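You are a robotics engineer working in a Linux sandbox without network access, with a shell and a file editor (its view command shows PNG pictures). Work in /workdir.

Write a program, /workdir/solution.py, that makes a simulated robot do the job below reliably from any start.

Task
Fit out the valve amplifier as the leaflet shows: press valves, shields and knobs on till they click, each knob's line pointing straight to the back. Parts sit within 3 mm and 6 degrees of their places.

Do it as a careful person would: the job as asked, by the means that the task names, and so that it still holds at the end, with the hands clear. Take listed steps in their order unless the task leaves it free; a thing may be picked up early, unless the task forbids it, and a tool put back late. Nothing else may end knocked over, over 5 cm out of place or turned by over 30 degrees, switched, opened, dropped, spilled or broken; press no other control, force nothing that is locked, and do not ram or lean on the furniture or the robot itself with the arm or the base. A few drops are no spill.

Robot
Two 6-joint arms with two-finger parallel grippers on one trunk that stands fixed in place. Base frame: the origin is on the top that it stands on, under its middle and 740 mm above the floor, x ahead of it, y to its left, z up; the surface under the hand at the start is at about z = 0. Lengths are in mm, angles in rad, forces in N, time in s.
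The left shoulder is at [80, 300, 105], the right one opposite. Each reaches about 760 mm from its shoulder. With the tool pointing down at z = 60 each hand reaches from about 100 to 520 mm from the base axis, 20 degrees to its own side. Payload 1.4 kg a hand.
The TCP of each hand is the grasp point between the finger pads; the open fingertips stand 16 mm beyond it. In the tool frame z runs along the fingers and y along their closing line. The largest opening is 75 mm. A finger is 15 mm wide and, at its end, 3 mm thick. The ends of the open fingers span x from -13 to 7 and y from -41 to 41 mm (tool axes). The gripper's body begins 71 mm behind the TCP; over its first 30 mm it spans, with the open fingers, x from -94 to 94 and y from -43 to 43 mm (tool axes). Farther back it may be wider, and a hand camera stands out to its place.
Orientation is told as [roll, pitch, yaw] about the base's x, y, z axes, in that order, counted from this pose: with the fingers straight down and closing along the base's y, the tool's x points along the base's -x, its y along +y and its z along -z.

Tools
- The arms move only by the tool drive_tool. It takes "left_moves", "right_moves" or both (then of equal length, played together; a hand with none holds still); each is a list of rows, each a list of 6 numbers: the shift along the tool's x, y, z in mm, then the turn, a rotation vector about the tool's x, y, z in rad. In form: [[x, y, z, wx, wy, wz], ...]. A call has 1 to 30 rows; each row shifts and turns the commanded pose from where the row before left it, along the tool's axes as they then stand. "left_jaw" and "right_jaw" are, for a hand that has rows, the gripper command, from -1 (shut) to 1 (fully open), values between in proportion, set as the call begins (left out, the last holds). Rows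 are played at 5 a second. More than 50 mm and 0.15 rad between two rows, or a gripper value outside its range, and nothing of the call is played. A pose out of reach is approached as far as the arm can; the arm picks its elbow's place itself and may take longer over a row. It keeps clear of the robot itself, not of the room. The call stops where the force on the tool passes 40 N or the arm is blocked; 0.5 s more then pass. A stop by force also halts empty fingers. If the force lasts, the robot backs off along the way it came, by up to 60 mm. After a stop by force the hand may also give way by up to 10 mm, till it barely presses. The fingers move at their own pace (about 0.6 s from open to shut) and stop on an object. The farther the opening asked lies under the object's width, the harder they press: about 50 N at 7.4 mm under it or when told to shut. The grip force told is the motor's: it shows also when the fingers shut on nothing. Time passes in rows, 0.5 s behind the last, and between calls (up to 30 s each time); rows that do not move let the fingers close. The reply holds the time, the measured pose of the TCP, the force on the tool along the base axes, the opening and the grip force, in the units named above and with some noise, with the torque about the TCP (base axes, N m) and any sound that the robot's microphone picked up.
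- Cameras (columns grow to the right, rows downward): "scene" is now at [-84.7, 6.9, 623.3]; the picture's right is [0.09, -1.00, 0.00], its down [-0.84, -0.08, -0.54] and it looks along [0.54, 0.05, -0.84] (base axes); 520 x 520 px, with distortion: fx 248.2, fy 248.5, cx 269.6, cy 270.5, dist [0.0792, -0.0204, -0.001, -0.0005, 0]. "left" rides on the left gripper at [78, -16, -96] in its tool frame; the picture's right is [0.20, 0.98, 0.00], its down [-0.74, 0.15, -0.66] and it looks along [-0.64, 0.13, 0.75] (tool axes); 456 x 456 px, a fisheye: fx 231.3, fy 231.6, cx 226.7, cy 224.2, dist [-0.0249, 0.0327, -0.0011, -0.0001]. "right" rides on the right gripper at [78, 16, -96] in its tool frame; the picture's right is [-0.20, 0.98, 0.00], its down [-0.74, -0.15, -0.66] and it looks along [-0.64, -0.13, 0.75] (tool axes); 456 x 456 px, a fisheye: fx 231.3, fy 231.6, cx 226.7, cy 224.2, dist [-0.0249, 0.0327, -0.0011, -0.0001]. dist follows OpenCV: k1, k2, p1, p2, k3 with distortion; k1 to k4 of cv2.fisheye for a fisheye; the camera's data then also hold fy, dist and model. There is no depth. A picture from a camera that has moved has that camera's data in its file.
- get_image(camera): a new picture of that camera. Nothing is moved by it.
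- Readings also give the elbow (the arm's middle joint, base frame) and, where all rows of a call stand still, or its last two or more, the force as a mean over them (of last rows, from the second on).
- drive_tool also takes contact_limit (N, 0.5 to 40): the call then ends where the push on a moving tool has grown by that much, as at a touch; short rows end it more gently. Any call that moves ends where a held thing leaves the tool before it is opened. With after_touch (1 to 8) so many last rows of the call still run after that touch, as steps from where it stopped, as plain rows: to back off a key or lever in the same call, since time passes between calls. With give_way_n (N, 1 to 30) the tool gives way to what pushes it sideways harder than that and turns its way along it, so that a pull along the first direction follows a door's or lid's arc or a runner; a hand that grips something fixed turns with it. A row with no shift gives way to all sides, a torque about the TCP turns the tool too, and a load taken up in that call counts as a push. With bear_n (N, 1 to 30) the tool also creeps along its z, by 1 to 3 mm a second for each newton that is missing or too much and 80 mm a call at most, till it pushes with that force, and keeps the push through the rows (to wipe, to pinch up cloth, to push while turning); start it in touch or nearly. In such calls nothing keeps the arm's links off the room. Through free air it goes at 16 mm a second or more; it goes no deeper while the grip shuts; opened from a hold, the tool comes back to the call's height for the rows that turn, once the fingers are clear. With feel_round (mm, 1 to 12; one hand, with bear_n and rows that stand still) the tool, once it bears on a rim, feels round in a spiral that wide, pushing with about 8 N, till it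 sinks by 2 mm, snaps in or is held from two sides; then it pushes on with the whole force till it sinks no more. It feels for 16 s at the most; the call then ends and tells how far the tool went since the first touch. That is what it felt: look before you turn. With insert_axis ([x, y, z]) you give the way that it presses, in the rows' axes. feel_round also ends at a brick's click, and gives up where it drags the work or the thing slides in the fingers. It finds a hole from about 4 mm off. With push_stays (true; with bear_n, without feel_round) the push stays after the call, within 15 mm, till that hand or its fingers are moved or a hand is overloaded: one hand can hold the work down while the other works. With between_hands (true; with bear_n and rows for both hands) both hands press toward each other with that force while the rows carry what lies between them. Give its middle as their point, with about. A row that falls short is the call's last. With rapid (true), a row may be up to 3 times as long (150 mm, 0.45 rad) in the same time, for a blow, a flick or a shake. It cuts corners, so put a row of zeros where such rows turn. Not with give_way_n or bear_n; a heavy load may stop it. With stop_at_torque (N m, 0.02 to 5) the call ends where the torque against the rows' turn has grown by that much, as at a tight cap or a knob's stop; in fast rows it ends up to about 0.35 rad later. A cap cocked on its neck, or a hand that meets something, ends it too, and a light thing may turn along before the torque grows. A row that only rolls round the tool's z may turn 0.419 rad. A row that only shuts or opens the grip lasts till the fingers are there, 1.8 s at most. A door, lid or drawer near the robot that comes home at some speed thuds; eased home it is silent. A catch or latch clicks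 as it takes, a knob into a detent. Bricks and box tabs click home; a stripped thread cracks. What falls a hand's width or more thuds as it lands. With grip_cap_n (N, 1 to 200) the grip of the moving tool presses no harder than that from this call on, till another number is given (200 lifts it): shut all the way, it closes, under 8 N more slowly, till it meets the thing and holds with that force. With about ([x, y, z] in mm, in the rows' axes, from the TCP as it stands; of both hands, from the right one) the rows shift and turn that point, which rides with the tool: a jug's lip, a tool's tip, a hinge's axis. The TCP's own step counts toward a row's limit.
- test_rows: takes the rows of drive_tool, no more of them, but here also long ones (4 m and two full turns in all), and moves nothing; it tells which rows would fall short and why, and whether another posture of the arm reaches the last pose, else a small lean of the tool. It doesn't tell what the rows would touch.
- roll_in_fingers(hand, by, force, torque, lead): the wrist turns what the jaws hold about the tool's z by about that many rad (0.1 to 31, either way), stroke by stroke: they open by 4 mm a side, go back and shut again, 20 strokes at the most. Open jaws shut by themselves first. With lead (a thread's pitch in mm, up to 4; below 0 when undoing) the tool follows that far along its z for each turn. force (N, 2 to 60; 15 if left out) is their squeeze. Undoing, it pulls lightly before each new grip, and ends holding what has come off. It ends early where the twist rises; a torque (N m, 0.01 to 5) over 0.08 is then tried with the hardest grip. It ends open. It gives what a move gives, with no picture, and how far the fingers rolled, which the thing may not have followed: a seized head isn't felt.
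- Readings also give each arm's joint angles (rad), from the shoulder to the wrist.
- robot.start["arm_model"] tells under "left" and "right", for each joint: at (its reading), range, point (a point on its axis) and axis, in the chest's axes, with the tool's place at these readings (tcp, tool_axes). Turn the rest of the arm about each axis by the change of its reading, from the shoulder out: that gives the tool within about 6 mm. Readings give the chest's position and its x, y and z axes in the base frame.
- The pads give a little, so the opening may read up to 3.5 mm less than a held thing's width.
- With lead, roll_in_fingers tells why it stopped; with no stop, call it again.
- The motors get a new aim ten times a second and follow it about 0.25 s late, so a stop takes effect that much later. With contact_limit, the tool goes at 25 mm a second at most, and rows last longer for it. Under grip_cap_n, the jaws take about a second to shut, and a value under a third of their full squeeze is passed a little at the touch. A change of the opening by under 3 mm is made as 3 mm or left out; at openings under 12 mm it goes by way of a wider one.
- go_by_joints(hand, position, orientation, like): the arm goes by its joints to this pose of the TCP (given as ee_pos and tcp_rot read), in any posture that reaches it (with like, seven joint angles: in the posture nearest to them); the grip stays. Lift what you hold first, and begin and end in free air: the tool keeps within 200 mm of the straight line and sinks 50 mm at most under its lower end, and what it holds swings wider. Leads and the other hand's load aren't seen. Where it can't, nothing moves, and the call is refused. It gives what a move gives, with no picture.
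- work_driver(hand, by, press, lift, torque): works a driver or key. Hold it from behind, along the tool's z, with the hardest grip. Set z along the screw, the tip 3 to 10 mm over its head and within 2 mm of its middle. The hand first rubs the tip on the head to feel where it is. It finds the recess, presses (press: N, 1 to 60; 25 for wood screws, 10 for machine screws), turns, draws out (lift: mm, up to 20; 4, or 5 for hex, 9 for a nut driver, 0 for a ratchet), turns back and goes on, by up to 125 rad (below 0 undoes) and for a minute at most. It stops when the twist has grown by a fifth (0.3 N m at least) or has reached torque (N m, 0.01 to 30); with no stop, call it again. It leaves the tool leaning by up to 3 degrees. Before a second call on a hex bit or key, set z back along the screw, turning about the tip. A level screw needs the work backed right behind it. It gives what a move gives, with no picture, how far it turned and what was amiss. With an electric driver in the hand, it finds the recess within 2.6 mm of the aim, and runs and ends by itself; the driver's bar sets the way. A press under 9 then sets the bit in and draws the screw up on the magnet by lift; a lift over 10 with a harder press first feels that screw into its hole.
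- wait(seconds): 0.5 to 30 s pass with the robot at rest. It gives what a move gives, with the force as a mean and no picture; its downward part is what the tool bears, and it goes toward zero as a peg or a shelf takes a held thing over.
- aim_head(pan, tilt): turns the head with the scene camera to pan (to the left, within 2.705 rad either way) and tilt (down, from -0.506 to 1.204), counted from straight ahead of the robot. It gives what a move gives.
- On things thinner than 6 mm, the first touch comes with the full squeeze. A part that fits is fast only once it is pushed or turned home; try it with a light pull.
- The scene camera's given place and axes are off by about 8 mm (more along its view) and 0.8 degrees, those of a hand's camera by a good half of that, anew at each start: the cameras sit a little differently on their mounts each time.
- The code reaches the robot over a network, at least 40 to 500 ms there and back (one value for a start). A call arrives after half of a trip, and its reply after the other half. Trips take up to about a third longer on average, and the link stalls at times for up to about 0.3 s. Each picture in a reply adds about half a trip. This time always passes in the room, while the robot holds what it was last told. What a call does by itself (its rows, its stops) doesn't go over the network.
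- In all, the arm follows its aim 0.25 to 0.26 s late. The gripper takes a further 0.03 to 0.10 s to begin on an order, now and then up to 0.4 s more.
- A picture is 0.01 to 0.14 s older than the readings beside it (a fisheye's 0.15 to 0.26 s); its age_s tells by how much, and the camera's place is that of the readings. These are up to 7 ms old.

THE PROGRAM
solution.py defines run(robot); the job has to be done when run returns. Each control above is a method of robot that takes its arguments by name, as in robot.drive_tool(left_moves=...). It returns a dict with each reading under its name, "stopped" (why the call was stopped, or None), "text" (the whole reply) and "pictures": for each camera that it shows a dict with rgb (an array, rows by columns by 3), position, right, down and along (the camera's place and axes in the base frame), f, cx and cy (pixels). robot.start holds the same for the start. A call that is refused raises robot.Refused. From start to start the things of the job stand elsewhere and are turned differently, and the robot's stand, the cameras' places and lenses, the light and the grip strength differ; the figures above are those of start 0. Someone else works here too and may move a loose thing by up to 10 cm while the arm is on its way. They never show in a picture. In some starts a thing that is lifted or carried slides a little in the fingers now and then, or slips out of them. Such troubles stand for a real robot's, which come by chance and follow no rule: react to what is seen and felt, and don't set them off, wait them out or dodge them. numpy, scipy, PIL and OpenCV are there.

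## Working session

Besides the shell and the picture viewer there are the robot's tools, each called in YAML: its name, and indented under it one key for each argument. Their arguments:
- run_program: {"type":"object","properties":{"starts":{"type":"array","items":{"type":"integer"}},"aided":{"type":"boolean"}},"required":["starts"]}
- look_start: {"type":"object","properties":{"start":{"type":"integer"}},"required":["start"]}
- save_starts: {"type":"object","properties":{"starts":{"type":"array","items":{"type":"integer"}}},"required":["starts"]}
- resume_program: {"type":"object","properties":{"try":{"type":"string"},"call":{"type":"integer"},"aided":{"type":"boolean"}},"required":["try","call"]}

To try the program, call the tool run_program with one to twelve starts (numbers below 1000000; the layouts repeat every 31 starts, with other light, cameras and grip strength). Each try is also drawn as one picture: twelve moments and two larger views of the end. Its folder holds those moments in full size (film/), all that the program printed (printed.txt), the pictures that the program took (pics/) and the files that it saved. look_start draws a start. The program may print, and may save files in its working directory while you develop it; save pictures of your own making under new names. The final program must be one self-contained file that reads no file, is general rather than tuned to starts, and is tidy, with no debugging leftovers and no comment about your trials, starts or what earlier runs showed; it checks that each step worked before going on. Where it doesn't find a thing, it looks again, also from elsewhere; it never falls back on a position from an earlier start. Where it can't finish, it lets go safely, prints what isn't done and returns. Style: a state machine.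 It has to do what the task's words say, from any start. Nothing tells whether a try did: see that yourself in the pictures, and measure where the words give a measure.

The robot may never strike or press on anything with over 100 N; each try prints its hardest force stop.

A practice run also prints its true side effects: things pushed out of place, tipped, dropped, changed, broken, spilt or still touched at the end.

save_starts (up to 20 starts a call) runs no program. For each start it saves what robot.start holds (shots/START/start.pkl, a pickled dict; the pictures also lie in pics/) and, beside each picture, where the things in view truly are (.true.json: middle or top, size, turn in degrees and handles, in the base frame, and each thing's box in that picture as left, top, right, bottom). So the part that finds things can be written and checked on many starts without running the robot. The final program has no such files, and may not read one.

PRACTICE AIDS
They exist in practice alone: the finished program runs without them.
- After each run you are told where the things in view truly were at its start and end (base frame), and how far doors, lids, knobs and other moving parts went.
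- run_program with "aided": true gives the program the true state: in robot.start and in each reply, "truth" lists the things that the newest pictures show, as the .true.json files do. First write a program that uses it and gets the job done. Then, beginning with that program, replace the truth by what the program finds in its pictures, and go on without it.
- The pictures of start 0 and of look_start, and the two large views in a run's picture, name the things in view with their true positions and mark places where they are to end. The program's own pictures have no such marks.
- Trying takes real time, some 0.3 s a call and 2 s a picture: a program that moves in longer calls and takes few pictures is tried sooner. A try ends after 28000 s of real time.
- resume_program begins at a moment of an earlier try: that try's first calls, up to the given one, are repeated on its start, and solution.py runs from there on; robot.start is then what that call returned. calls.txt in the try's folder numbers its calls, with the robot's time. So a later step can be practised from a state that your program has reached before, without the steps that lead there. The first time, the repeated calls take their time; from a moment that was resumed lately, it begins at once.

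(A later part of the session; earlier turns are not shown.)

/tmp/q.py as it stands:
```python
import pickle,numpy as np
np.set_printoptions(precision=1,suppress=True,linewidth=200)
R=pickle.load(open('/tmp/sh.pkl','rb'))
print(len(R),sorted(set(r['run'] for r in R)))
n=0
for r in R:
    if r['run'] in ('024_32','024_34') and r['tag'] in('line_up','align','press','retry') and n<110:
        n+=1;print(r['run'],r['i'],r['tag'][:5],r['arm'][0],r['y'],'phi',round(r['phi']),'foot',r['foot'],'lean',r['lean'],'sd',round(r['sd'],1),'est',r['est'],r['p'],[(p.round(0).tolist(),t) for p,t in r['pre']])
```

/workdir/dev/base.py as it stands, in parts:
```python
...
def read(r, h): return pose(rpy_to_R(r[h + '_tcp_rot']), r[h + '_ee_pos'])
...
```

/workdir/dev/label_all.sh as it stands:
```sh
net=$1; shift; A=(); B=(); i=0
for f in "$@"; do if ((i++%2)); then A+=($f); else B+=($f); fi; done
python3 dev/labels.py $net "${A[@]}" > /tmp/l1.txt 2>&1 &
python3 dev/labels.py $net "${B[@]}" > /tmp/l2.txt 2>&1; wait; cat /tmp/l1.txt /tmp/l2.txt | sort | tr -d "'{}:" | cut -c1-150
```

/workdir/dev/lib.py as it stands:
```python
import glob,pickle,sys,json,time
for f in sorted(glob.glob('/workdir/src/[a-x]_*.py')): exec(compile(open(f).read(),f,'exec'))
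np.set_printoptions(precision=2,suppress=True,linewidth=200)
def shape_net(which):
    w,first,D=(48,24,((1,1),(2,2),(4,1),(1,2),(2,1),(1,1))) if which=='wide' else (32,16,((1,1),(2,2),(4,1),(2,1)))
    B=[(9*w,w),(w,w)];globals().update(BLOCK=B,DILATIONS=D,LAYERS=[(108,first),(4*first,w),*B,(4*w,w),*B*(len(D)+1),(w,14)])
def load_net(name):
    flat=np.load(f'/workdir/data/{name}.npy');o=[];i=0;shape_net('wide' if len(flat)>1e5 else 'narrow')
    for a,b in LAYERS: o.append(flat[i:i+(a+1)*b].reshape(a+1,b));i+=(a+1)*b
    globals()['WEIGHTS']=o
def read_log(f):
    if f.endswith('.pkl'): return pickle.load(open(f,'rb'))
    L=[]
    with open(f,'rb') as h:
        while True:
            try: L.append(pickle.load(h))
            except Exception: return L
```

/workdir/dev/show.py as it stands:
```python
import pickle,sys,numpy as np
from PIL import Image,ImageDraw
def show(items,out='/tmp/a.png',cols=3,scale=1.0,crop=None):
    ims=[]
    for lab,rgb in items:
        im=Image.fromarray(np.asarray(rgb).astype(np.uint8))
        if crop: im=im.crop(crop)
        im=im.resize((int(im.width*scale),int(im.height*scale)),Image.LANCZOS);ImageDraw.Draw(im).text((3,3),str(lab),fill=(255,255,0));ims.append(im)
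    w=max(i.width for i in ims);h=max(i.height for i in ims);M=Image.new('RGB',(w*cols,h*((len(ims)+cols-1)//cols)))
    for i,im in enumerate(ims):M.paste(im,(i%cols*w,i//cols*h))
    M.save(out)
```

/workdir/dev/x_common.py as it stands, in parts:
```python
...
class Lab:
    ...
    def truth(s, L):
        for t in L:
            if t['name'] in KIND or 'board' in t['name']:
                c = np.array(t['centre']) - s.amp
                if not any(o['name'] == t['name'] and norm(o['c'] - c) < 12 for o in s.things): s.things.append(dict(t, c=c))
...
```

```bash
cd /workdir; sed -i "s/('024_32','024_34')/('024_start32','024_start34')/" /tmp/q.py; python3 /tmp/q.py | cut -c1-170
```

```text
1519 ['023_start12', '023_start13', '024_start32', '024_start34', '024_start35', '024_start36', '024_start38', '024_start39', '024_start42', '024_start45', '024_start46',
024_start32 208 line_ r 55.0 phi -29 foot [-0.1  0.9 75.2] lean [0.7 0.4] sd 0.3 est [-0.   1.  75.5] 21 [([0.0, 0.0, 28.0], 1)]
024_start32 210 align r 55.0 phi -29 foot [ 0.2  1.8 11.8] lean [-0.5 -2. ] sd 0.3 est [ 0.7  1.1 11.4] 18 [([0.0, 0.0, 28.0], 1)]
024_start32 212 align r 55.0 phi -29 foot [ 0.2  1.1 12.1] lean [-0.6 -1.8] sd 0.3 est [ 0.2  0.9 11. ] 18 []
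024_start32 214 align r 55.0 phi -29 foot [ 0.2  0.8 12.3] lean [-0.6 -1.9] sd 0.3 est [ 0.   0.6 11.5] 18 []
024_start32 216 align r 55.0 phi -29 foot [ 0.4  0.7 12.4] lean [-0.7 -1.8] sd 0.3 est [-0.   0.6 11.8] 18 []
024_start32 218 align r 55.0 phi -29 foot [ 1.5  0.3 12.8] lean [-0.9 -1.7] sd 0.3 est [ 0.7  0.3 12.6] 18 [([0.0, 0.0, 28.0], 1)]
024_start32 220 press r 55.0 phi -29 foot [ 1.3 -0.4  5.8] lean [-0.8 -0.7] sd 0.3 est [ 0.3 -0.2  5.5] 17 [([0.0, 0.0, 28.0], 1)]
024_start32 222 retry r 55.0 phi -29 foot [ 1.5  0.2 12.1] lean [-1.2 -1.4] sd 0.3 est [ 0.1  0.6 11.7] 18 []
024_start32 224 align r 55.0 phi -29 foot [ 1.4  0.2 15.5] lean [-2.7 -0.7] sd 0.3 est [ 0.5  0.6 15.2] 18 [([0.0, 0.0, 28.0], 1)]
024_start32 226 press r 55.0 phi -29 foot [ 1.2 -0.5  6.1] lean [-2.1  0.4] sd 0.6 est [ 0.5 -0.1  5.6] 16 [([0.0, 0.0, 28.0], 1)]
024_start32 228 retry r 55.0 phi -34 foot [-0.4 -0.8  6.3] lean [2.1 1. ] sd 0.6 est [1.2 0.9 3.8] 17 []
024_start32 230 align r 55.0 phi -34 foot [ 0.7 -2.1  6.1] lean [-0.4  1.6] sd 0.3 est [ 0.4 -1.7  5.2] 17 []
024_start32 232 align r 55.0 phi -34 foot [ 1.1 -1.   6.2] lean [-0.8  0.7] sd 0.3 est [ 0.6 -0.3  5.2] 15 []
024_start32 234 align r 55.0 phi -34 foot [ 1.1 -0.4  9. ] lean [-0.8  0.8] sd 0.3 est [ 0.1 -0.   8.2] 15 []
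024_start32 236 align r 55.0 phi -34 foot [ 1.2 -0.1  8.7] lean [-0.9  0.8] sd 0.3 est [0.5 0.7 7.7] 14 []
024_start32 238 align r 55.0 phi -34 foot [ 0.3 -0.9  7.6] lean [-0.7  1. ] sd 0.3 est [-0.2 -0.1  6.9] 14 []
024_start32 240 align r 55.0 phi -34 foot [ 0.7 -0.3 13.3] lean [-0.4  0.8] sd 0.3 est [ 0.6  0.6 12.4] 17 [([0.0, 0.0, 28.0], 1)]
024_start32 242 press r 55.0 phi -34 foot [0.4 0.1 0.8] lean [0.1 1.6] sd 0.4 est [-0.1  0.4  0.8] 15 []
024_start32 257 line_ r 0.0 phi -52 foot [ 1.2  0.5 77.5] lean [ 1.7 -1.2] sd 0.3 est [-0.1 -0.6 78.3] 12 [([0.0, 0.0, 28.0], 0)]
024_start32 259 align r 0.0 phi -52 foot [ 0.9  2.4 12. ] lean [ 1.7 -2.1] sd 0.3 est [ 1.1  1.5 13.7] 20 [([0.0, 0.0, 28.0], 0)]
024_start32 261 align r 0.0 phi -52 foot [ 0.5  1.2 14.5] lean [-0.2 -1.6] sd 0.3 est [ 0.6  0.7 15.4] 20 [([0.0, 0.0, 28.0], 0)]
024_start32 263 align r 0.0 phi -52 foot [ 1.7  1.9 15.2] lean [-0.6 -1.7] sd 0.3 est [ 0.9  1.7 16.2] 19 [([0.0, 0.0, 28.0], 0)]
024_start32 265 align r 0.0 phi -52 foot [ 1.3  0.6 15.1] lean [-0.5 -1.5] sd 0.3 est [ 0.3  0.6 16. ] 19 [([0.0, 0.0, 28.0], 0)]
024_start32 267 press r 0.0 phi -52 foot [ 1.1 -0.4  5.7] lean [-0.1 -0. ] sd 0.3 est [ 0.7 -0.6  6.8] 20 [([0.0, 0.0, 28.0], 0)]
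024_start32 269 retry r 0.0 phi -52 foot [ 1.6  1.2 12.2] lean [-0.4 -1. ] sd 0.3 est [ 0.4  1.6 12.4] 20 [([0.0, 0.0, 28.0], 0)]
024_start32 271 align r 0.0 phi -52 foot [ 1.7  0.1 12.9] lean [-1.8  0.2] sd 0.3 est [ 1.   0.2 13.3] 20 [([0.0, 0.0, 28.0], 0)]
024_start32 273 press r 0.0 phi -52 foot [ 1.5 -0.6  6.1] lean [-1.5  1.3] sd 0.4 est [ 0.2 -0.2  6.6] 20 [([0.0, 0.0, 28.0], 0)]
024_start32 283 align l 0.0 phi -12 foot [ 1.   0.8 11.9] lean [-1.8 -0.2] sd 0.7 est [-0.3 -0.2 13. ] 24 [([0.0, 0.0, 28.0], 0)]
024_start32 285 align l 0.0 phi -12 foot [ 2.   0.3 12.2] lean [-2.  -0.2] sd 0.7 est [ 0.3 -0.7 13.7] 24 [([0.0, 0.0, 28.0], 0)]
024_start32 287 press l 0.0 phi -12 foot [1.6 0.8 6.2] lean [-1.3 -1. ] sd 0.7 est [-0.2 -0.1  8.3] 24 [([0.0, 0.0, 28.0], 0)]
024_start32 289 retry l 0.0 phi -12 foot [2.1 0.3 9.8] lean [-1.8 -0.5] sd 0.8 est [ 0.  -1.4 11.3] 24 [([0.0, 0.0, 28.0], 0)]
024_start32 291 align l 0.0 phi -12 foot [2.1 0.2 9.9] lean [-1.8 -0.5] sd 0.8 est [ 0.1 -0.7 11.7] 24 [([0.0, 0.0, 28.0], 0)]
024_start32 293 press l 0.0 phi -12 foot [1.8 0.6 6.1] lean [-1.4 -0.9] sd 0.8 est [-0.3 -0.3  8.1] 24 [([0.0, 0.0, 28.0], 0)]
024_start32 308 line_ r -55.0 phi 45 foot [ 5.2 -2.5 76.8] lean [-8.   2.2] sd 0.2 est [ 1.3 -0.3 77.4] 12 [([0.0, 0.0, 28.0], 1)]
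024_start32 310 line_ r -55.0 phi 45 foot [14.6 -0.5 68.6] lean [-13.8   0.5] sd 0.2 est [ 0.6  0.3 66.1] 11 [([0.0, 0.0, 28.0], 1)]
024_start32 312 line_ r -55.0 phi 45 foot [ 6.4 -1.  66.2] lean [-7.9  0.9] sd 0.2 est [-0.1 -0.4 64.8] 11 [([0.0, 0.0, 28.0], 1)]
024_start32 314 line_ r -55.0 phi 45 foot [ 2.2 -0.8 67.2] lean [-4.   0.6] sd 0.2 est [ 0.2  0.3 66.4] 14 [([0.0, 0.0, 28.0], 1)]
024_start32 316 line_ r -55.0 phi 45 foot [-0.7 -1.  66.1] lean [-0.5  0.6] sd 0.2 est [ 0.3 -0.4 66.2] 12 [([0.0, 0.0, 28.0], 1)]
024_start32 318 align r -55.0 phi 45 foot [-1.   1.2 11.5] lean [-0.4 -1.3] sd 0.2 est [-0.1  1.3 10.8] 11 [([0.0, 0.0, 28.0], 1)]
024_start32 320 align r -55.0 phi 45 foot [-2.   0.2 10.3] lean [ 0.  -0.9] sd 0.2 est [ 0.6  0.7 10.7] 11 [([0.0, 0.0, 28.0], 0)]
024_start32 322 align r -55.0 phi 45 foot [-1.   0.9 11.6] lean [-0.4 -1.2] sd 0.2 est [ 0.4  0.7 11.5] 11 [([0.0, 0.0, 28.0], 0)]
024_start32 324 press r -55.0 phi 45 foot [-1.1  0.5  5.6] lean [ 0.1 -0.3] sd 0.2 est [0.2 0.3 5.4] 11 [([0.0, 0.0, 28.0], 0)]
024_start32 326 retry r -55.0 phi 45 foot [-1.2  0.9 11.6] lean [-0.4 -1.4] sd 0.3 est [ 0.5  0.6 11.6] 11 [([0.0, 0.0, 28.0], 0)]
024_start32 328 align r -55.0 phi 45 foot [-2.   1.  14.3] lean [ 0.5 -2.4] sd 0.3 est [ 0.2  0.5 13.8] 11 [([0.0, 0.0, 28.0], 0)]
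024_start32 330 press r -55.0 phi 45 foot [-2.  -0.1  5.7] lean [ 1.  -0.8] sd 0.3 est [ 0.6 -0.5  5.1] 12 [([0.0, 0.0, 28.0], 0)]
024_start32 338 align r -55.0 phi -12 foot [ 1.   0.7 12.6] lean [-2.1 -0.3] sd 0.3 est [-0.3  1.5 12.7] 25 [([0.0, 0.0, 28.0], 0)]
024_start32 340 align r -55.0 phi -12 foot [ 2.2 -0.3 13.3] lean [-2.4 -0.1] sd 0.3 est [ 0.2  0.2 14. ] 26 [([0.0, 0.0, 28.0], 0)]
024_start32 342 align r -55.0 phi -12 foot [ 2.2  0.2 13.6] lean [-2.5 -0.1] sd 0.3 est [ 0.3  0.6 14.2] 26 [([0.0, 0.0, 28.0], 0)]
024_start32 344 press r -55.0 phi -12 foot [ 1.8 -0.3  6.2] lean [-1.8  0.6] sd 0.4 est [-0.4  0.1  6.8] 25 [([0.0, 0.0, 28.0], 0)]
024_start32 346 retry r -55.0 phi -12 foot [ 2.2  0.4 10.1] lean [-2.2  0.1] sd 0.5 est [ 0.8  0.6 10.5] 25 [([0.0, 0.0, 28.0], 0)]
024_start32 348 align r -55.0 phi -12 foot [ 2.3  0.5 10.3] lean [-2.2 -0. ] sd 0.5 est [ 0.3  0.7 10.9] 25 [([0.0, 0.0, 28.0], 0)]
024_start32 350 press r -55.0 phi -12 foot [2.  0.2 6.2] lean [-1.9  0.4] sd 0.5 est [-0.2  0.4  6.8] 25 [([0.0, 0.0, 28.0], 0)]
024_start32 352 retry r -55.0 phi -8 foot [14.4  3.6 18.5] lean [-10.  -3.] sd 9.2 est [17.2  4.7 14.6] 22 [([6.0, 1.0, 29.0], 12)]
024_start32 362 align r -55.0 phi -21 foot [ 2.3  0.8 10.6] lean [ 0.3 -1.4] sd 0.5 est [ 1.1  0.8 11. ] 23 [([3.0, 1.0, 30.0], 6)]
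024_start32 364 align r -55.0 phi -21 foot [ 2.8  0.8 10.2] lean [-1.3 -1.2] sd 0.5 est [ 1.1  0.7 11.2] 23 [([3.0, 1.0, 30.0], 5)]
024_start32 366 press r -55.0 phi -21 foot [2.6 0.5 6.1] lean [-1.  -0.7] sd 0.5 est [0.7 0.2 6.8] 23 [([3.0, 1.0, 30.0], 5)]
024_start32 368 retry r -55.0 phi -21 foot [ 2.8  0.8 10.9] lean [-1.4 -1.4] sd 0.6 est [ 1.8  0.7 11.5] 23 [([3.0, 1.0, 30.0], 5)]
024_start32 370 align r -55.0 phi -21 foot [ 2.7  0.8 11.3] lean [-1.4 -1.4] sd 0.6 est [ 1.   0.6 11.8] 23 [([2.0, 1.0, 30.0], 5)]
024_start32 372 press r -55.0 phi -21 foot [2.5 0.4 6.2] lean [-1.3 -0.8] sd 0.7 est [0.6 0.1 6.2] 23 [([2.0, 0.0, 30.0], 5)]
024_start32 374 retry r -55.0 phi -32 foot [ 0.6  2.5 19.5] lean [ 4.8 -1.8] sd 0.5 est [ 9.3  3.9 13.2] 23 [([3.0, 1.0, 30.0], 7)]
024_start32 376 align r -55.0 phi -32 foot [-0.   0.7 10.8] lean [ 1.4 -0.8] sd 0.4 est [-0.3  0.5 11.6] 21 [([2.0, 0.0, 30.0], 4)]
024_start32 378 align r -55.0 phi -32 foot [ 0.   1.3 11. ] lean [ 1.4 -0.9] sd 0.4 est [-0.1  1.  11.6] 22 [([2.0, 0.0, 30.0], 4)]
024_start32 380 align r -55.0 phi -32 foot [ 1.5  0.4 11.4] lean [ 1.  -0.7] sd 0.4 est [ 1.2  0.1 12.1] 21 [([2.0, 0.0, 30.0], 4)]
024_start32 382 press r -55.0 phi -32 foot [ 1.1 -0.   5.6] lean [1.6 0.1] sd 0.4 est [0.7 0.1 6.7] 21 [([2.0, 0.0, 30.0], 4)]
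024_start32 384 retry r -55.0 phi -32 foot [1.3 0.4 9.6] lean [ 1.2 -0.4] sd 0.4 est [-1.   1.3 10.7] 21 [([2.0, 0.0, 30.0], 4)]
024_start32 386 align r -55.0 phi -32 foot [ 2.3  0.4 10.1] lean [ 1.  -0.4] sd 0.4 est [ 1.1  0.6 11.2] 21 [([2.0, 0.0, 30.0], 4)]
024_start32 388 align r -55.0 phi -32 foot [ 2.9  0.1 10.3] lean [ 0.8 -0.3] sd 0.4 est [ 1.3  0.3 11.3] 21 [([2.0, 0.0, 30.0], 4)]
024_start32 390 press r -55.0 phi -32 foot [ 2.7 -0.1  5.9] lean [0.8 0.3] sd 0.4 est [1.2 0.2 6.7] 20 [([2.0, 0.0, 30.0], 4)]
024_start32 392 retry r -55.0 phi -33 foot [ 2.6  0.3 12.6] lean [ 1.  -1.5] sd 0.5 est [ 1.   1.2 12.9] 20 [([2.0, 0.0, 30.0], 4)]
024_start32 394 align r -55.0 phi -33 foot [ 0.1  1.4 13. ] lean [ 1.9 -0.1] sd 0.3 est [ 0.1  1.7 14.1] 20 [([2.0, 0.0, 30.0], 4)]
024_start32 396 align r -55.0 phi -33 foot [-0.3  1.6 12.9] lean [ 2.  -0.2] sd 0.3 est [-0.2  1.8 13.6] 21 [([2.0, 0.0, 30.0], 4)]
024_start32 398 press r -55.0 phi -33 foot [-0.7  0.8  6. ] lean [2.3 0.4] sd 0.3 est [-0.6  1.   6.9] 20 [([2.0, 0.0, 30.0], 3)]
024_start32 400 retry r -55.0 phi -33 foot [-0.3  1.5 12.2] lean [ 1.8 -0.5] sd 0.3 est [-1.1  2.2 12.7] 20 [([2.0, 0.0, 30.0], 3)]
024_start32 402 align r -55.0 phi -33 foot [ 0.9 -1.4 12.4] lean [1.4 0.1] sd 0.3 est [ 0.7 -1.3 13.5] 20 [([2.0, 0.0, 30.0], 3)]
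024_start32 404 press r -55.0 phi -33 foot [ 0.8 -1.7  6.1] lean [1.7 0.6] sd 0.3 est [ 0.5 -1.4  6.9] 20 [([2.0, 0.0, 30.0], 3)]
024_start32 406 retry r -55.0 phi -33 foot [ 1.5 -0.7 11.5] lean [ 0.7 -1. ] sd 0.3 est [-0.1  0.6 12.6] 20 [([2.0, 0.0, 30.0], 3)]
024_start32 408 align r -55.0 phi -33 foot [ 1.9  1.8 10.9] lean [-0.7 -0.2] sd 0.3 est [ 0.9  2.3 11.8] 20 [([2.0, 0.0, 30.0], 3)]
024_start32 410 align r -55.0 phi -33 foot [ 2.4  1.2 11.4] lean [-2.5 -0.9] sd 0.3 est [ 1.2  1.1 12.1] 20 [([2.0, 0.0, 30.0], 3)]
024_start32 412 align r -55.0 phi -33 foot [ 2.3  1.4 11.4] lean [-2.5 -0.9] sd 0.3 est [ 1.2  1.4 12. ] 20 [([2.0, 0.0, 30.0], 3)]
024_start32 414 press r -55.0 phi -33 foot [2.1 0.9 6.3] lean [-2.1 -0.2] sd 0.3 est [1.  0.7 6.8] 20 [([2.0, 0.0, 30.0], 3)]
024_start32 416 retry r -55.0 phi -33 foot [ 2.3  1.5 10.9] lean [-2.5 -0.9] sd 0.3 est [ 0.4  1.5 11.3] 20 [([2.0, 0.0, 30.0], 3)]
024_start32 418 align r -55.0 phi -33 foot [ 0.9  1.  13.3] lean [-8.9 -1.6] sd 0.3 est [-0.7  0.8 13. ] 20 [([-2.0, 0.0, 30.0], 4)]
024_start32 420 align r -55.0 phi -33 foot [ 0.6  0.2 13.1] lean [-8.8 -1.5] sd 0.4 est [-1.1  0.2 12.5] 20 [([-2.0, 0.0, 30.0], 4)]
024_start32 422 align r -55.0 phi -33 foot [ 0.2  0.6 13.2] lean [-8.8 -1.5] sd 0.4 est [-0.8  0.5 12.9] 20 [([-2.0, 0.0, 30.0], 4)]
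024_start32 424 press r -55.0 phi -33 foot [0.6 0.3 1.7] lean [-7.6 -0.4] sd 0.6 est [-0.6  0.3  1.3] 19 [([-3.0, 0.0, 30.0], 5)]
024_start34 226 line_ r 55.0 phi 45 foot [ 0.8 -1.7 79.5] lean [-1.7  0.3] sd 0.5 est [ 0.3 -0.2 79.8] 16 [([0.0, 0.0, 28.0], 1)]
024_start34 227 line_ r 55.0 phi 45 foot [ 1.4  1.2 64.5] lean [-2.5 -0.9] sd 0.5 est [-0.2  1.8 65.2] 16 [([0.0, 0.0, 28.0], 1)]
024_start34 228 align r 55.0 phi 45 foot [ 1.8  2.1 14.6] lean [-3.9 -3.3] sd 0.5 est [-1.1  1.7 14.7] 16 [([1.0, 1.0, 28.0], 2)]
024_start34 229 align r 55.0 phi 45 foot [ 2.   2.2 15.7] lean [-4.6 -3.8] sd 0.5 est [-1.1  1.1 15.7] 16 [([1.0, 1.0, 28.0], 3)]
024_start34 230 align r 55.0 phi 45 foot [ 2.2  2.2 15.8] lean [-5.2 -3.9] sd 0.5 est [-0.7  0.9 15.8] 16 [([1.0, 1.0, 28.0], 3)]
024_start34 231 align r 55.0 phi 45 foot [ 2.   2.2 15.6] lean [-5.3 -4. ] sd 0.5 est [-0.5  1.1 15.7] 16 [([1.0, 1.0, 28.0], 3)]
024_start34 232 align r 55.0 phi 45 foot [ 1.8  2.3 15.4] lean [-5.4 -4.2] sd 0.5 est [-0.8  1.  15.4] 16 [([1.0, 1.0, 28.0], 3)]
024_start34 233 align r 55.0 phi 45 foot [ 2.   2.2 15.8] lean [-5.8 -4.3] sd 0.5 est [-0.7  1.  15.7] 15 [([1.0, 1.0, 28.0], 3)]
024_start34 234 align r 55.0 phi 45 foot [ 2.   2.3 15.7] lean [-5.9 -4.3] sd 0.5 est [-0.7  1.3 15.6] 15 [([0.0, 1.0, 28.0], 3)]
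024_start34 235 align r 55.0 phi 45 foot [ 1.9  2.2 15.4] lean [-5.9 -4.4] sd 0.5 est [-0.9  1.3 15.4] 15 [([0.0, 1.0, 28.0], 3)]
024_start34 236 press r 55.0 phi 45 foot [1.8 2.  7.3] lean [-6.1 -2.8] sd 0.5 est [-1.3  0.8  7.2] 16 [([0.0, 1.0, 28.0], 2)]
024_start34 237 retry r 55.0 phi 45 foot [ 1.9  1.8 12.3] lean [-6.3 -3.3] sd 0.5 est [-2.3  1.  12.1] 15 [([0.0, 1.0, 28.0], 2)]
024_start34 238 align r 55.0 phi 45 foot [ 2.1  2.  16.4] lean [-8.  -3.6] sd 0.5 est [-2.   0.7 16.1] 15 [([0.0, 1.0, 28.0], 2)]
024_start34 239 align r 55.0 phi 45 foot [ 2.1  3.7 25. ] lean [-11.3  -3.6] sd 0.6 est [-2.8  2.  24.1] 14 [([0.0, 3.0, 29.0], 6)]
024_start34 240 align r 55.0 phi 45 foot [ 5.7  7.5 40.7] lean [-13.2  -4.6] sd 0.7 est [ 0.4  5.  39.4] 14 [([4.0, 5.0, 30.0], 13)]
024_start34 241 align r 55.0 phi 45 foot [ 6.4  6.2 38. ] lean [-13.5  -6.1] sd 0.9 est [-1.   2.5 34.6] 12 [([4.0, 4.0, 30.0], 12)]
024_start34 242 align r 55.0 phi 46 foot [ 7.3  7.1 38.9] lean [-14.5  -6.9] sd 0.9 est [-0.6  2.8 35.1] 12 [([5.0, 5.0, 29.0], 14)]
024_start34 243 align r 55.0 phi 46 foot [ 7.9  7.4 39.5] lean [-15.5  -7.1] sd 1.0 est [-0.6  3.  35.4] 11 [([5.0, 5.0, 29.0], 15)]
024_start34 244 align r 55.0 phi 46 foot [ 7.9  7.7 39.3] lean [-15.5  -6.4] sd 1.0 est [-0.3  3.4 35.3] 11 [([6.0, 5.0, 29.0], 15)]
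024_start34 245 align r 55.0 phi 46 foot [ 8.5  7.2 39.3] lean [-15.4  -6.6] sd 1.3 est [-0.   3.3 33.9] 11 [([6.0, 5.0, 29.0], 16)]
024_start34 246 press r 55.0 phi 46 foot [ 8.   7.  38.3] lean [-15.   -4.8] sd 1.3 est [-1.1  2.5 33.1] 12 [([5.0, 5.0, 29.0], 15)]
024_start34 257 align l 55.0 phi -14 foot [ 0.5 -0.2 13.2] lean [-1.3  0.7] sd 0.5 est [ 0.2 -0.6 13.3] 25 [([-2.0, 0.0, 29.0], 4)]
024_start34 259 align l 55.0 phi -14 foot [ 1.5 -0.4 12. ] lean [-2.8  1.1] sd 0.5 est [ 0.3 -0.7 11.8] 25 [([-2.0, 0.0, 29.0], 4)]
024_start34 261 align l 55.0 phi -15 foot [ 1.5 -0.4 12. ] lean [-2.9  1. ] sd 0.5 est [-0.2 -0.6 11.4] 25 [([-1.0, 0.0, 29.0], 4)]
024_start34 263 align l 55.0 phi -15 foot [ 1.6 -0.3 12. ] lean [-2.9  0.9] sd 0.5 est [ 0.  -0.6 11.2] 25 [([-1.0, 0.0, 29.0], 3)]
```

```bash
cd /workdir; while pgrep -f dev/train.py >/dev/null; do sleep 5; done; tail -1 data/net1.log; ls data/*.log data/*.npy | tr '\n' ' '; (python3 dev/t_hold.py net1 data/024_start3[2458].log > /tmp/h1.txt 2>&1 &  python3 dev/t_hold.py net1a data/024_start3[2458].log > /tmp/h2.txt 2>&1; wait); cat /tmp/h1.txt; echo; cat /tmp/h2.txt
```

```text
90000 9750s ce 0.217 err 1.21 pooled [0.92 1.33 1.05 1.39]
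data/021_start41.log data/022_start100.log data/022_start101.log data/022_start102.log data/022_start103.log data/022_start104.log data/022_start105.log data/022_start106.log data/022_start107.log data/022_start108.log data/022_start109.log data/022_start110.log data/022_start111.log data/023_start12.log data/023_start13.log data/024_start32.log data/024_start34.log data/024_start35.log data/024_start36.log data/024_start38.log data/024_start39.log data/024_start42.log data/024_start45.log data/024_start46.log data/024_start47.log data/024_start48.log data/024_start53.log data/net0.log data/net0.npy data/net00.npy data/net1.log data/net1.npy data/net1a.npy data/t0.0015.npy data/t0.004.npy data/tmp.npy rectif 9 centre xy [0.52 0.67] z [0.39 1.08] tilt [0.34 0.59] foot 9 [0.63 0.77]
power  22 centre xy [0.6  1.15] z [0.5  0.79] tilt [0.57 1.72] foot 22 [0.39 0.88]
preamp 51 centre xy [0.84 1.42] z [0.55 1.09] tilt [0.47 2.76] foot 51 [0.86 2.69]
shield 106 centre xy [0.78 2.04] z [0.67 1.68] tilt [0.98 1.9 ] foot 105 [1.19 2.19]
knob 12 centre xy [0.5  0.86] z [0.11 0.55] tilt [1.71 5.36] foot 12 [0.83 0.95]

rectif 9 centre xy [0.34 0.77] z [0.58 0.99] tilt [0.58 0.7 ] foot 9 [0.38 0.57]
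power  22 centre xy [0.55 1.71] z [0.71 1.37] tilt [0.6  1.64] foot 22 [0.47 0.94]
preamp 51 centre xy [0.95 1.69] z [0.54 1.43] tilt [0.63 2.92] foot 51 [1.15 3.16]
shield 106 centre xy [1.13 1.96] z [0.62 1.34] tilt [1.49 3.05] foot 105 [2.17 3.65]
knob 12 centre xy [0.34 0.73] z [0.2  0.67] tilt [2.12 5.94] foot 12 [0.71 1.11]
```

```bash
cd /workdir; python3 dev/embed.py net1 6; time bash dev/label_all.sh net1 data/023*.log data/024*.log; cat dev/v_tracks.py; cat dev/flip.py
```

```text
163754
023_start12 595 stand 6251, lying 382, unknown 625, held 395 weight 261 sd [0.55 1.18] lying 4 unsure 2 30s
023_start13 652 stand 7363, lying 133, held 534, unknown 16 weight 185 sd [0.27 0.79] lying 1 unsure 0 28s
024_start32 515 lying 837, stand 5222, held 326, unknown 3 weight 277 sd [0.35 0.68] lying 4 unsure 0 19s
024_start34 414 lying 1062, stand 4080, held 236, unknown 4 weight 230 sd [0.4  0.96] lying 5 unsure 1 19s
024_start35 405 stand 3607, lying 331, unknown 818, held 288 weight 155 sd [0.35 0.77] lying 3 unsure 2 15s
024_start36 465 stand 4295, lying 1131, held 273, unknown 5 weight 252 sd [0.33 1.05] lying 5 unsure 1 19s
024_start38 426 lying 643, stand 3719, unknown 436, held 288 weight 186 sd [0.33 0.81] lying 4 unsure 1 18s
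024_start39 441 lying 944, stand 4092, held 260, unknown 10 weight 243 sd [0.47 0.72] lying 5 unsure 1 19s
024_start42 475 stand 4764, lying 742, held 279, unknown 112 weight 264 sd [0.39 0.9 ] lying 7 unsure 3 22s
024_start45 511 stand 5275, lying 852, held 288, unknown 27 weight 267 sd [0.42 1.39] lying 3 unsure 1 19s
024_start46 433 stand 4210, lying 515, unknown 439, held 286 weight 202 sd [0.33 0.57] lying 4 unsure 0 17s
024_start47 497 stand 5315, lying 840, held 300, unknown 6 weight 262 sd [0.38 0.81] lying 4 unsure 1 22s
024_start48 394 lying 943, stand 3662, unknown 394, held 59 weight 300 sd [0.27 0.38] lying 5 unsure 4 20s
024_start53 453 stand 4911, lying 429, held 263, unknown 10 weight 264 sd [0.38 0.87] lying 0 unsure 0 25s
exec(open('dev/lib.py').read()); exec(open('dev/truth.py').read())
sys.path.insert(0,'dev')
from show import show
import os
FLIPS=eval(open('dev/flips.txt').read()) if os.path.exists('dev/flips.txt') else {}
items=[];keys=[];lo,hi=float(sys.argv[1]),float(sys.argv[2])
for f in sorted(x for a in sys.argv[3:] for x in glob.glob(f'sets/{a}.tracks')):
    T=[t for t in pickle.load(open(f,'rb')) if lo<=t['margin']<hi and t['key'] not in FLIPS]
    if not T: continue
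    S=pickle.load(open(f[:-6]+'idx','rb'));blob=open(f[:-6]+'bin','rb')
    for t in T:
        c,a=t['c'],t['a'];row=[];V=[S[i] for i in t['idx'] if View(dict(S[i]['pic'],rgb=np.zeros((456,456,3),'u1')),S[i]['T']).inside(View(dict(S[i]['pic'],rgb=np.zeros((8,8,3),'u1')),S[i]['T']).project(c),25) and S[i]['tag'] in('survey','inspect','cal')]
        if not V: continue
        for s in(-1,1):
            e=max(V,key=lambda e:min(unit(e['T'][:3,3]-c)@a*s,.7)-norm(e['T'][:3,3]-c)/350);blob.seek(e['at'][0]);v=view_of(dict(e,jpg=blob.read(e['at'][1])))
            F=frame_along(unit(c-v.eye),a);u,w=np.meshgrid(np.arange(-45,45,.5),np.arange(-22,22,.5));row.append(sample(v.rgb,v.project(c+u[...,None]*F[:,0]+w[...,None]*F[:,1]),cv2.INTER_CUBIC))
        items.append((f"{len(items)} m{t['margin']:.1f} n{len(t['idx'])}",(255*(np.vstack(row)/255)**.7).astype(np.uint8)));keys.append(t['key'])
pickle.dump(keys,open('/tmp/keys.pkl','wb'));show(items,'/tmp/a.png',cols=9,scale=1);print(len(items))
# flip.py "flipped numbers" "skipped numbers": records the look at the last v_tracks montage
import pickle,sys,os,glob
F=eval(open('dev/flips.txt').read()) if os.path.exists('dev/flips.txt') else {}
fl,sk=(set(map(int,a.split())) for a in sys.argv[1:3])
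for n,key in enumerate(pickle.load(open('/tmp/keys.pkl','rb'))):
    a=next(t['a'] for t in pickle.load(open(f'sets/{key[0]}.tracks','rb')) if t['key']==key)*(-1 if n in fl else 1)
    F[key]=(0,0) if n in sk else (round(float(a[0]),2),round(float(a[1]),2))
open('dev/flips.txt','w').write(repr(F))
real	2m36.009s
user	4m5.720s
sys	0m45.531s
```

```bash
cd /workdir; python3 dev/v_tracks.py 0 7 '02[34]_*'
```

```text
Traceback (most recent call last):
  File "/workdir/dev/v_tracks.py", line 15, in <module>
    e=max(V,key=lambda e:min(unit(e['T'][:3,3]-c)@a*s,.7)-norm(e['T'][:3,3]-c)/350);blob.seek(e['at'][0]);v=view_of(dict(e,jpg=blob.read(e['at'][1])))
                                                                                                            ~~~~~~~^^^^^^^^^^^^^^^^^^^^^^^^^^^^^^^^^^^
  File "<string>", line 7, in view_of
KeyError: 'tool'
```

```bash
cd /workdir; cat dev/truth.py
```

```text
NAMES = {'small preamp valve': PREAMP, 'power valve': POWER, 'rectifier valve': RECTIFIER, 'valve shield': SHIELD, 'control knob': KNOB}
def rough_part(t, amp, sign=1):
    k = NAMES[t['name']]; c = np.array(t['centre']) - amp; tilt = t['tilt'] * DEG
    R = turn(2, (t['yaw'] + 90) * DEG) if t['tilt'] < 3 else turn(2, (t['yaw'] + 90 * sign) * DEG) @ turn(1, tilt)
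    return Part(k, pose(R, c - k.length / 2 * R[:, 2]))
def view_of(e):
    v = View(dict(e['pic'], rgb=cv2.imdecode(np.frombuffer(e['jpg'], np.uint8), 1)), e['T']); v.tool, v.patches = e['tool'], e['patches']
    v.doubt = .35 if v.patches >= 8 else .7 if v.patches >= 5 else 3. if e['pushing'] else 1.4; return v
def axis_of(az, tilt): return np.stack([np.cos(az) * np.sin(tilt), np.sin(az) * np.sin(tilt), np.cos(tilt) + 0 * az], -1)
UV4=np.stack(np.meshgrid(*[np.arange(114)*4+1.5]*2),-1).reshape(-1,2)
def depth_of(e,T=None):
    L=[(e['tool'],e['cam'],e['opening'])]
    if 'others' not in e and e['held'] and e['held'][2]!=e['cam']: L.append((e['held'][3],e['held'][2],next(k.across.width for k in KINDS if k.name==e['held'][0])-2))
    B=[np.column_stack([apply(T_,(h:=hand_spheres(SIDE[n],o))[:,:3]),h[:,3]]) for T_,n,o in L];B[0]=B[0][:78]
    B=np.concatenate(B+([e['others']] if 'others' in e else [])).astype('f');v=View(dict(e['pic'],rgb=np.zeros((456,456,3),'u1')),e['T']);r=v.rays(UV4).astype('f');c=B[:,:3]-v.eye.astype('f');al=r@c.T
    h=np.square(B[:,3])-np.square(c).sum(1)+al*al;d=np.where((h>0)&(al>20),al-np.sqrt(h.clip(0)),510).min(1)
    for b in AMPLIFIER[:4]:
        t=(b.centre-v.eye+np.array([-1,1])[:,None,None]*(b.half-2))/r;lo,hi=t.min(0).max(1),t.max(0).min(1);d=np.where((lo<hi)&(lo>0),np.minimum(d,lo),d)
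    d[(UV4[:,1]>345)&(np.abs(UV4[:,0]-228)<130)]=30
    return cv2.morphologyEx((d.clip(0,510)/2).astype('u1').reshape(114,114),cv2.MORPH_OPEN,np.ones((2,2)))
def add_unlisted(L):
    tracks=[]
    for i,e in enumerate(L):
        for l in e['labs']:
            if l['why']=='held': continue
            t=next((t for t in tracks if t['l']['k']==l['k'] and norm(t['l']['c']-l['c'])<4),None)
            if t is None: t=dict(l=l,first=0 if e['tag'] in('cal','survey','inspect') else i);tracks.append(t)
            t['last']=len(L) if abs(l['c'][1])<120 and l['c'][2]>60 else i
    for i,e in enumerate(L):
        for t in tracks:
            if t['first']<=i<=t['last'] and not any(m['k'] in(t['l']['k'],3) and norm(m['c']-t['l']['c'])<12 for m in e['labs']): e['labs'].append(dict(t['l'],why='unlisted'))
```

```bash
cd /workdir; python3 - <<'E'
s=open('dev/truth.py').read()
s=s.replace("v.tool, v.patches = e['tool'], e['patches']","v.tool, v.patches = e.get('tool'), e.get('patches', 0)").replace("3. if e['pushing'] else 1.4; return v","3. if e.get('pushing') else 1.4; return v")
open('dev/truth.py','w').write(s)
E
python3 dev/v_tracks.py 0 7 '02[34]_*'
```

```text
17
```

View /tmp/a.png

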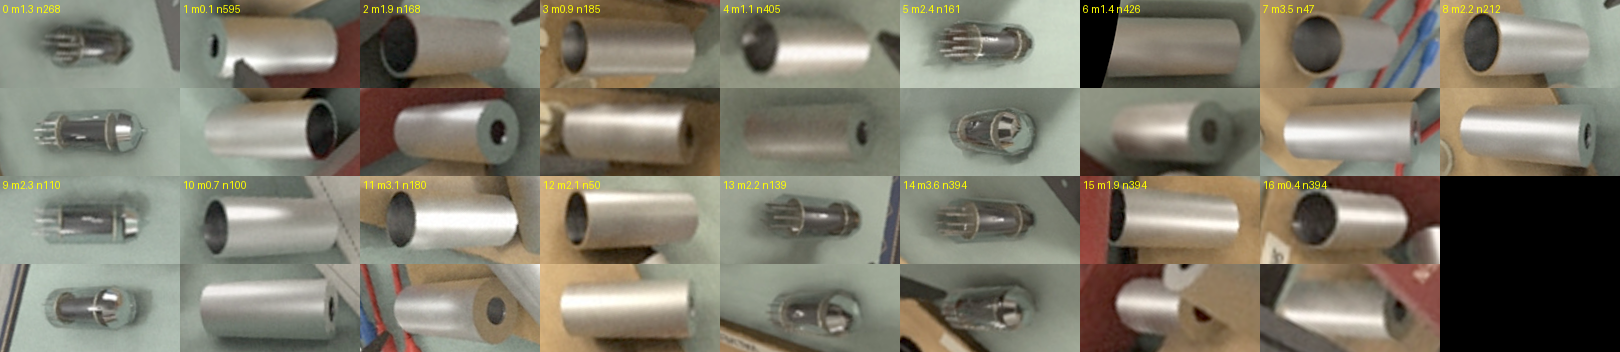

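```bash
cd /workdir; python3 dev/flip.py "1" ""; time bash dev/label_all.sh net1 data/023_start12.log data/024_start{34,35,36,38,39,42,45,47,48}.log; (nohup python3 dev/train.py net2 '*' 24000 0.0015 data/net1.npy > data/net2.log 2>&1 &) ; sleep 20; cat data/net2.log
```

```text
023_start12 595 stand 6251, lying 977, held 395, unknown 30 weight 261 sd [0.55 1.18] lying 4 unsure 2 44s
024_start34 414 lying 1062, stand 4080, held 236, unknown 4 weight 230 sd [0.4  0.96] lying 5 unsure 1 28s
024_start35 405 stand 3607, lying 1141, held 288, unknown 8 weight 155 sd [0.35 0.77] lying 3 unsure 2 22s
024_start36 465 stand 4295, lying 1131, held 273, unknown 5 weight 252 sd [0.33 1.05] lying 5 unsure 1 29s
024_start38 426 lying 1069, stand 3719, held 288, unknown 10 weight 186 sd [0.33 0.81] lying 4 unsure 1 22s
024_start39 441 lying 944, stand 4092, held 260, unknown 10 weight 243 sd [0.47 0.72] lying 5 unsure 1 31s
024_start42 475 stand 4764, lying 842, held 279, unknown 12 weight 264 sd [0.39 0.9 ] lying 7 unsure 3 27s
024_start45 511 stand 5275, lying 852, held 288, unknown 27 weight 267 sd [0.42 1.39] lying 3 unsure 1 27s
024_start47 497 stand 5315, lying 840, held 300, unknown 6 weight 262 sd [0.38 0.81] lying 4 unsure 1 28s
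024_start48 394 lying 1337, stand 3662, held 59 weight 300 sd [0.27 0.38] lying 5 unsure 4 21s
17560 10831.519963855593
100 15s ce 0.203 err 1.22 pooled [0.97 1.42 1.07 1.55]
real	2m29.396s
user	3m32.793s
sys	0m34.767s
```

```bash
cd /workdir; ls runs | tail -15; cat dev/notes.sh; for d in runs/024*; do echo $d; grep -o '^#[0-9]* t[0-9]* [a-z]* *\[[^]]*\] \[[^]]*\] t[0-9/]*' $d/notes.txt | awk '{print}' | sed 's/^#[0-9]* t[0-9]* //' | tr -d ',' | awk '{ if ($3>150 || $3<-150) print }' | head -14 | tr '\n' ';'; echo; done | cut -c1-700
```

```text
022_start111
023_start12
023_start13
024_start32
024_start34
024_start35
024_start36
024_start38
024_start39
024_start42
024_start45
024_start46
024_start47
024_start48
024_start53
for d in "$@"; do echo "=== $d"; sed -E -e 's/ \[-?0\.0 -?0\.0 -?0\.0\]//g' -e 's/Setback in/SB/' -e 's/(left|right) hand out of reach, approached as far as the arm can: row [0-9]+ \(row [0-9]+:/OOR/' -e 's/stopped in row [0-9]+ \((left|right) hand\): //' -e 's/the force on the tool passed its limit at/FORCE/' -e 's/ \(the readings are from after the stop\);//' -e 's/SB [a-z_]+: the (left|right) arm was stopped.*//' -e 's/there is no clear way for the/NOWAY/' -e 's/al \[-?0\.[0-6] -?0\.[0-6] -?0\.[0-9]\] t[01]\/[01]/al/g' -e 's/foot \[ ?-?0\.[0-9]? +-?0\.[0-9]? +([0-9.]+) ?\]/f\1/g' -e 's/ F \[[^]]*\]//' -e 's/; short by.*//' $d/notes.txt | grep -v '^ *$' | uniq | cut -c1-${W:-260}; done
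runs/024_start32
rectif [43 357 54] [1.0 0.2 -1.5] t0/0;power  [43 233 52] [0.6 0.4 -1.5] t0/0;power  [42 295 52] [0.0 0.1 -1.5] t0/0;preamp [-29 230 44] [-0.5 -3.2 5.2] t3/0;preamp [-109 442 11] [-0.0 -0.4 0.5] t90/91;preamp [-92 322 18] [-0.9 -0.2 2.4] t109/112;preamp [145 333 11] [0.1 -0.9 0.5] t90/91;shield [41 -299 40] [-1.1 -4.5 0.0] t0/0;shield [20 -220 23] [-0.0 -1.2 0.0] t90/89;shield [137 -382 14] [-1.7 -2.1 0.0] t90/90;knob [-41 -323 18] [0.3 -1.4 0.0] t0/0;knob [-36 -258 18] [0.3 0.0 0.0] t0/0;knob [-36 -258 18] [-0.1 -0.4 -0.0] t0/0;knob [-117 -332 9] [-0.4 -0.7 0.0] t0/0;
runs/024_start34
rectif [42 357 54] [0.5 -0.4 -1.5] t0/0;power  [43 233 52] [0.8 -0.3 -1.5] t0/0;power  [43 295 52] [0.6 -0.4 -1.5] t0/0;preamp [-28 233 38] [0.3 0.2 -1.0] t0/0;preamp [-29 298 44] [-1.3 3.4 5.4] t1/0;preamp [-144 380 11] [-1.0 2.6 0.5] t90/91;shield [72 -289 23] [-1.2 -0.4 0.0] t90/89;shield [70 -205 23] [0.6 0.0 0.0] t90/90;shield [82 -379 26] [-1.5 -0.6 4.0] t106/106;shield [72 -290 23] [-1.4 -1.1 0.0] t90/89;shield [144 -319 20] [-0.5 -2.2 6.5] t90/90;shield [138 -222 14] [0.9 -1.5 0.0] t90/90;shield [74 -288 23] [-0.6 -0.5 0.0] t90/89;shield [141 -225 14] [0.9 -2.9 0.0] t90/90;
runs/024_start35
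rectif [35 353 54] [1.3 0.2 -1.5] t0/0;power  [32 231 52] [0.7 1.8 -1.5] t0/0;power  [33 290 52] [-0.2 -1.2 -1.5] t0/0;preamp [-37 292 38] [-0.2 -0.1 -1.0] t0/0;preamp [-36 355 38] [-0.5 1.3 -1.0] t0/0;preamp [-74 379 20] [0.9 -0.5 0.5] t90/91;shield [42 -358 40] [-0.4 -0.8 0.0] t0/0;
runs/024_start36
rectif [43 357 54] [0.8 -0.2 -1.5] t0/0;power  [43 232 52] [0.7 -0.9 -1.4] t0/0;power  [42 295 52] [0.4 -0.4 -1.5] t0/0;preamp [-28 295 38] [-0.2 -0.0 -1.0] t0/0;preamp [-28 358 38] [0.3 1.1 -1.0] t0/0;preamp [-139 307 11] [-0.6 1.0 0.5] t90/91;preamp [119 299 11] [-1.2 0.5 0.5] t90/91;shield [85 -251 26] [-3.2 -0.6 4.2] t75/75;shield [71 -361 23] [-1.9 0.3 0.0] t90/89;shield [33 -282 23] [0.4 -0.7 0.0] t90/90;shield [142 -186 14] [0.3 -2.6 0.0] t90/90;shield [72 -361 23] [-1.2 0.1 0.0] t90/89;shield [73 -362 31] [-1.5 -0.6 7.5] t90/89;
runs/024_start38
rectif [43 358 54] [0.5 1.3 -1.5] t0/0;power  [42 233 52] [0.5 -0.1 -1.5] t0/0;power  [43 295 52] [1.4 -0.0 -1.5] t0/0;preamp [-31 294 44] [-3.1 -1.3 5.4] t3/0;preamp [-28 233 38] [-0.1 -0.3 -1.0] t0/0;preamp [-134 386 17] [-0.2 2.7 6.5] t89/89;shield [44 -264 23] [-1.8 -0.2 0.0] t90/90;shield [14 -373 23] [-2.1 2.6 0.0] t90/90;
runs/024_start39
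rectif [43 357 54] [1.1 -0.1 -1.5] t0/0;power  [42 233 52] [0.2 -0.1 -1.5] t0/0;power  [42 295 52] [0.3 -0.0 -1.5] t0/0;preamp [-28 295 38] [-0.2 0.1 -1.0] t0/0;preamp [-96 343 15] [0.0 0.7 0.3] t78/77;preamp [-128 364 18] [0.2 -2.3 7.8] t90/91;shield [32 -212 23] [0.0 0.2 0.0] t90/90;shield [-6 -379 23] [0.4 -0.0 0.0] t90/90;shield [91 -267 27] [-1.3 1.1 5.7] t102/103;shield [171 -316 20] [-1.3 -1.8 6.1] t89/90;shield [160 -215 21] [-0.2 -1.3 7.2] t90/90;
runs/024_start42
rectif [47 349 54] [0.0 -0.3 -1.5] t0/0;power  [45 225 52] [1.4 -0.1 -1.5] t0/0;power  [46 287 52] [-0.2 0.3 -1.5] t0/0;preamp [-26 227 38] [0.5 0.7 -1.0] t0/0;preamp [-25 290 38] [-0.6 1.9 -1.0] t0/0;preamp [-107 371 11] [2.0 -3.5 0.5] t90/91;preamp [140 334 11] [0.2 1.8 0.5] t90/91;shield [85 -360 27] [-2.8 -0.4 5.6] t77/76;shield [40 -207 23] [-1.0 -1.3 0.0] t90/89;shield [63 -305 23] [-102.8 -29.6 9.0] t90/90;shield [165 -276 14] [-1.4 -0.7 0.0] t90/90;shield [34 -331 46] [-0.8 -0.0 6.1] t1/0;shield [164 -276 14] [-15.7 -168.8 0.0] t90/90;shield [135 -321 14] [-2.0 1.8 0.0] t90/90;
runs/024_start45
rectif [41 358 54] [-1.2 0.7 -1.5] t0/0;power  [42 233 52] [0.2 0.2 -1.5] t0/0;power  [42 296 52] [-0.1 1.3 -1.5] t0/0;preamp [-28 233 38] [0.0 0.2 -1.0] t0/0;preamp [-27 359 38] [0.8 1.9 -1.0] t0/0;preamp [-27 295 38] [0.6 -0.3 -1.0] t0/0;preamp [-27 295 38] [0.8 -0.5 -1.0] t0/0;shield [42 -233 40] [-0.0 -0.4 0.0] t0/0;shield [64 -338 23] [-0.6 2.0 0.0] t90/90;shield [34 -284 23] [-1.5 0.1 0.0] t90/90;
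runs/024_start46
rectif [44 355 54] [1.5 -1.5 -1.5] t0/0;power  [44 233 52] [1.5 0.2 -1.4] t0/0;power  [42 233 59] [-0.3 0.0 5.5] t1/0;power  [42 296 59] [0.2 0.6 6.4] t1/0;power  [41 233 52] [-0.1 0.1 -1.5] t0/0;preamp [-28 358 38] [-0.2 1.1 -1.0] t0/0;preamp [-28 296 38] [-0.2 0.6 -1.0] t0/0;preamp [-124 360 11] [0.6 2.0 0.5] t90/91;shield [42 -359 40] [-0.5 -1.7 0.0] t0/0;shield [68 -292 23] [-0.8 0.2 0.0] t90/90;shield [127 -365 14] [0.2 -0.8 0.0] t90/90;
runs/024_start47
rectif [46 349 54] [2.2 0.1 -1.5] t0/0;power  [42 226 52] [0.5 1.4 -1.5] t0/0;power  [44 288 52] [0.8 0.5 -1.5] t0/0;preamp [-27 226 38] [1.4 -0.3 -1.0] t0/0;preamp [-25 353 45] [1.0 2.6 5.8] t0/0;preamp [-27 288 38] [0.4 0.4 -1.0] t0/0;shield [41 -384 23] [0.9 0.6 0.0] t90/89;shield [72 -331 23] [-0.0 -0.1 0.0] t90/90;shield [90 -195 22] [-2.0 -2.4 4.9] t95/96;shield [40 -385 23] [0.4 -0.3 0.0] t90/89;shield [163 -280 14] [-0.5 -0.2 0.0] t90/90;
runs/024_start48
rectif [38 358 54] [-1.8 1.4 -1.5] t0/0;power  [37 233 52] [1.1 0.3 -1.4] t0/0;power  [38 296 52] [0.1 0.5 -1.5] t0/0;preamp [-34 236 38] [0.2 -0.3 -1.0] t0/0;preamp [-123 384 17] [-1.4 2.6 7.0] t89/89;preamp [-131 273 10] [-1.8 2.2 0.5] t90/91;preamp [-122 384 11] [-0.2 3.1 0.5] t90/89;preamp [-131 272 11] [-2.2 1.0 0.5] t90/91;preamp [-131 273 11] [-1.7 1.5 0.5] t90/91;preamp [115 326 11] [-1.0 -1.0 0.5] t90/91;preamp [-131 273 11] [-1.9 1.6 0.5] t90/91;preamp [-131 272 11] [-1.7 1.4 0.5] t90/91;preamp [-131 272 11] [-1.8 1.4 0.5] t90/91;preamp [-130 272 11] [-0.9 1.4 0.5] t90/91;
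runs/024_start53
rectif [46 349 54] [-0.4 -1.1 -1.5] t0/0;power  [43 288 52] [0.1 0.3 -1.5] t0/0;power  [40 225 52] [-0.5 -0.5 -1.5] t0/0;preamp [-29 230 38] [0.6 1.0 -1.0] t0/0;preamp [-24 354 38] [0.1 0.7 -1.0] t0/0;preamp [-26 293 38] [0.8 1.6 -1.0] t0/0;shield [38 -357 50] [-3.6 -0.2 9.6] t1/0;shield [42 -295 40] [0.2 -0.4 0.0] t0/0;shield [43 -232 47] [0.9 1.3 7.1] t1/0;knob [-29 -364 18] [1.3 0.4 0.0] t0/0;knob [-31 -271 18] [-1.0 0.9 0.0] t0/0;knob [-29 -226 18] [1.2 -0.1 0.0] t0/0;knob [-29 -272 18] [0.6 0.3 0.0] t0/0;knob [-88 -323 16] [2.0 0.4 2.0] t33/28;
```

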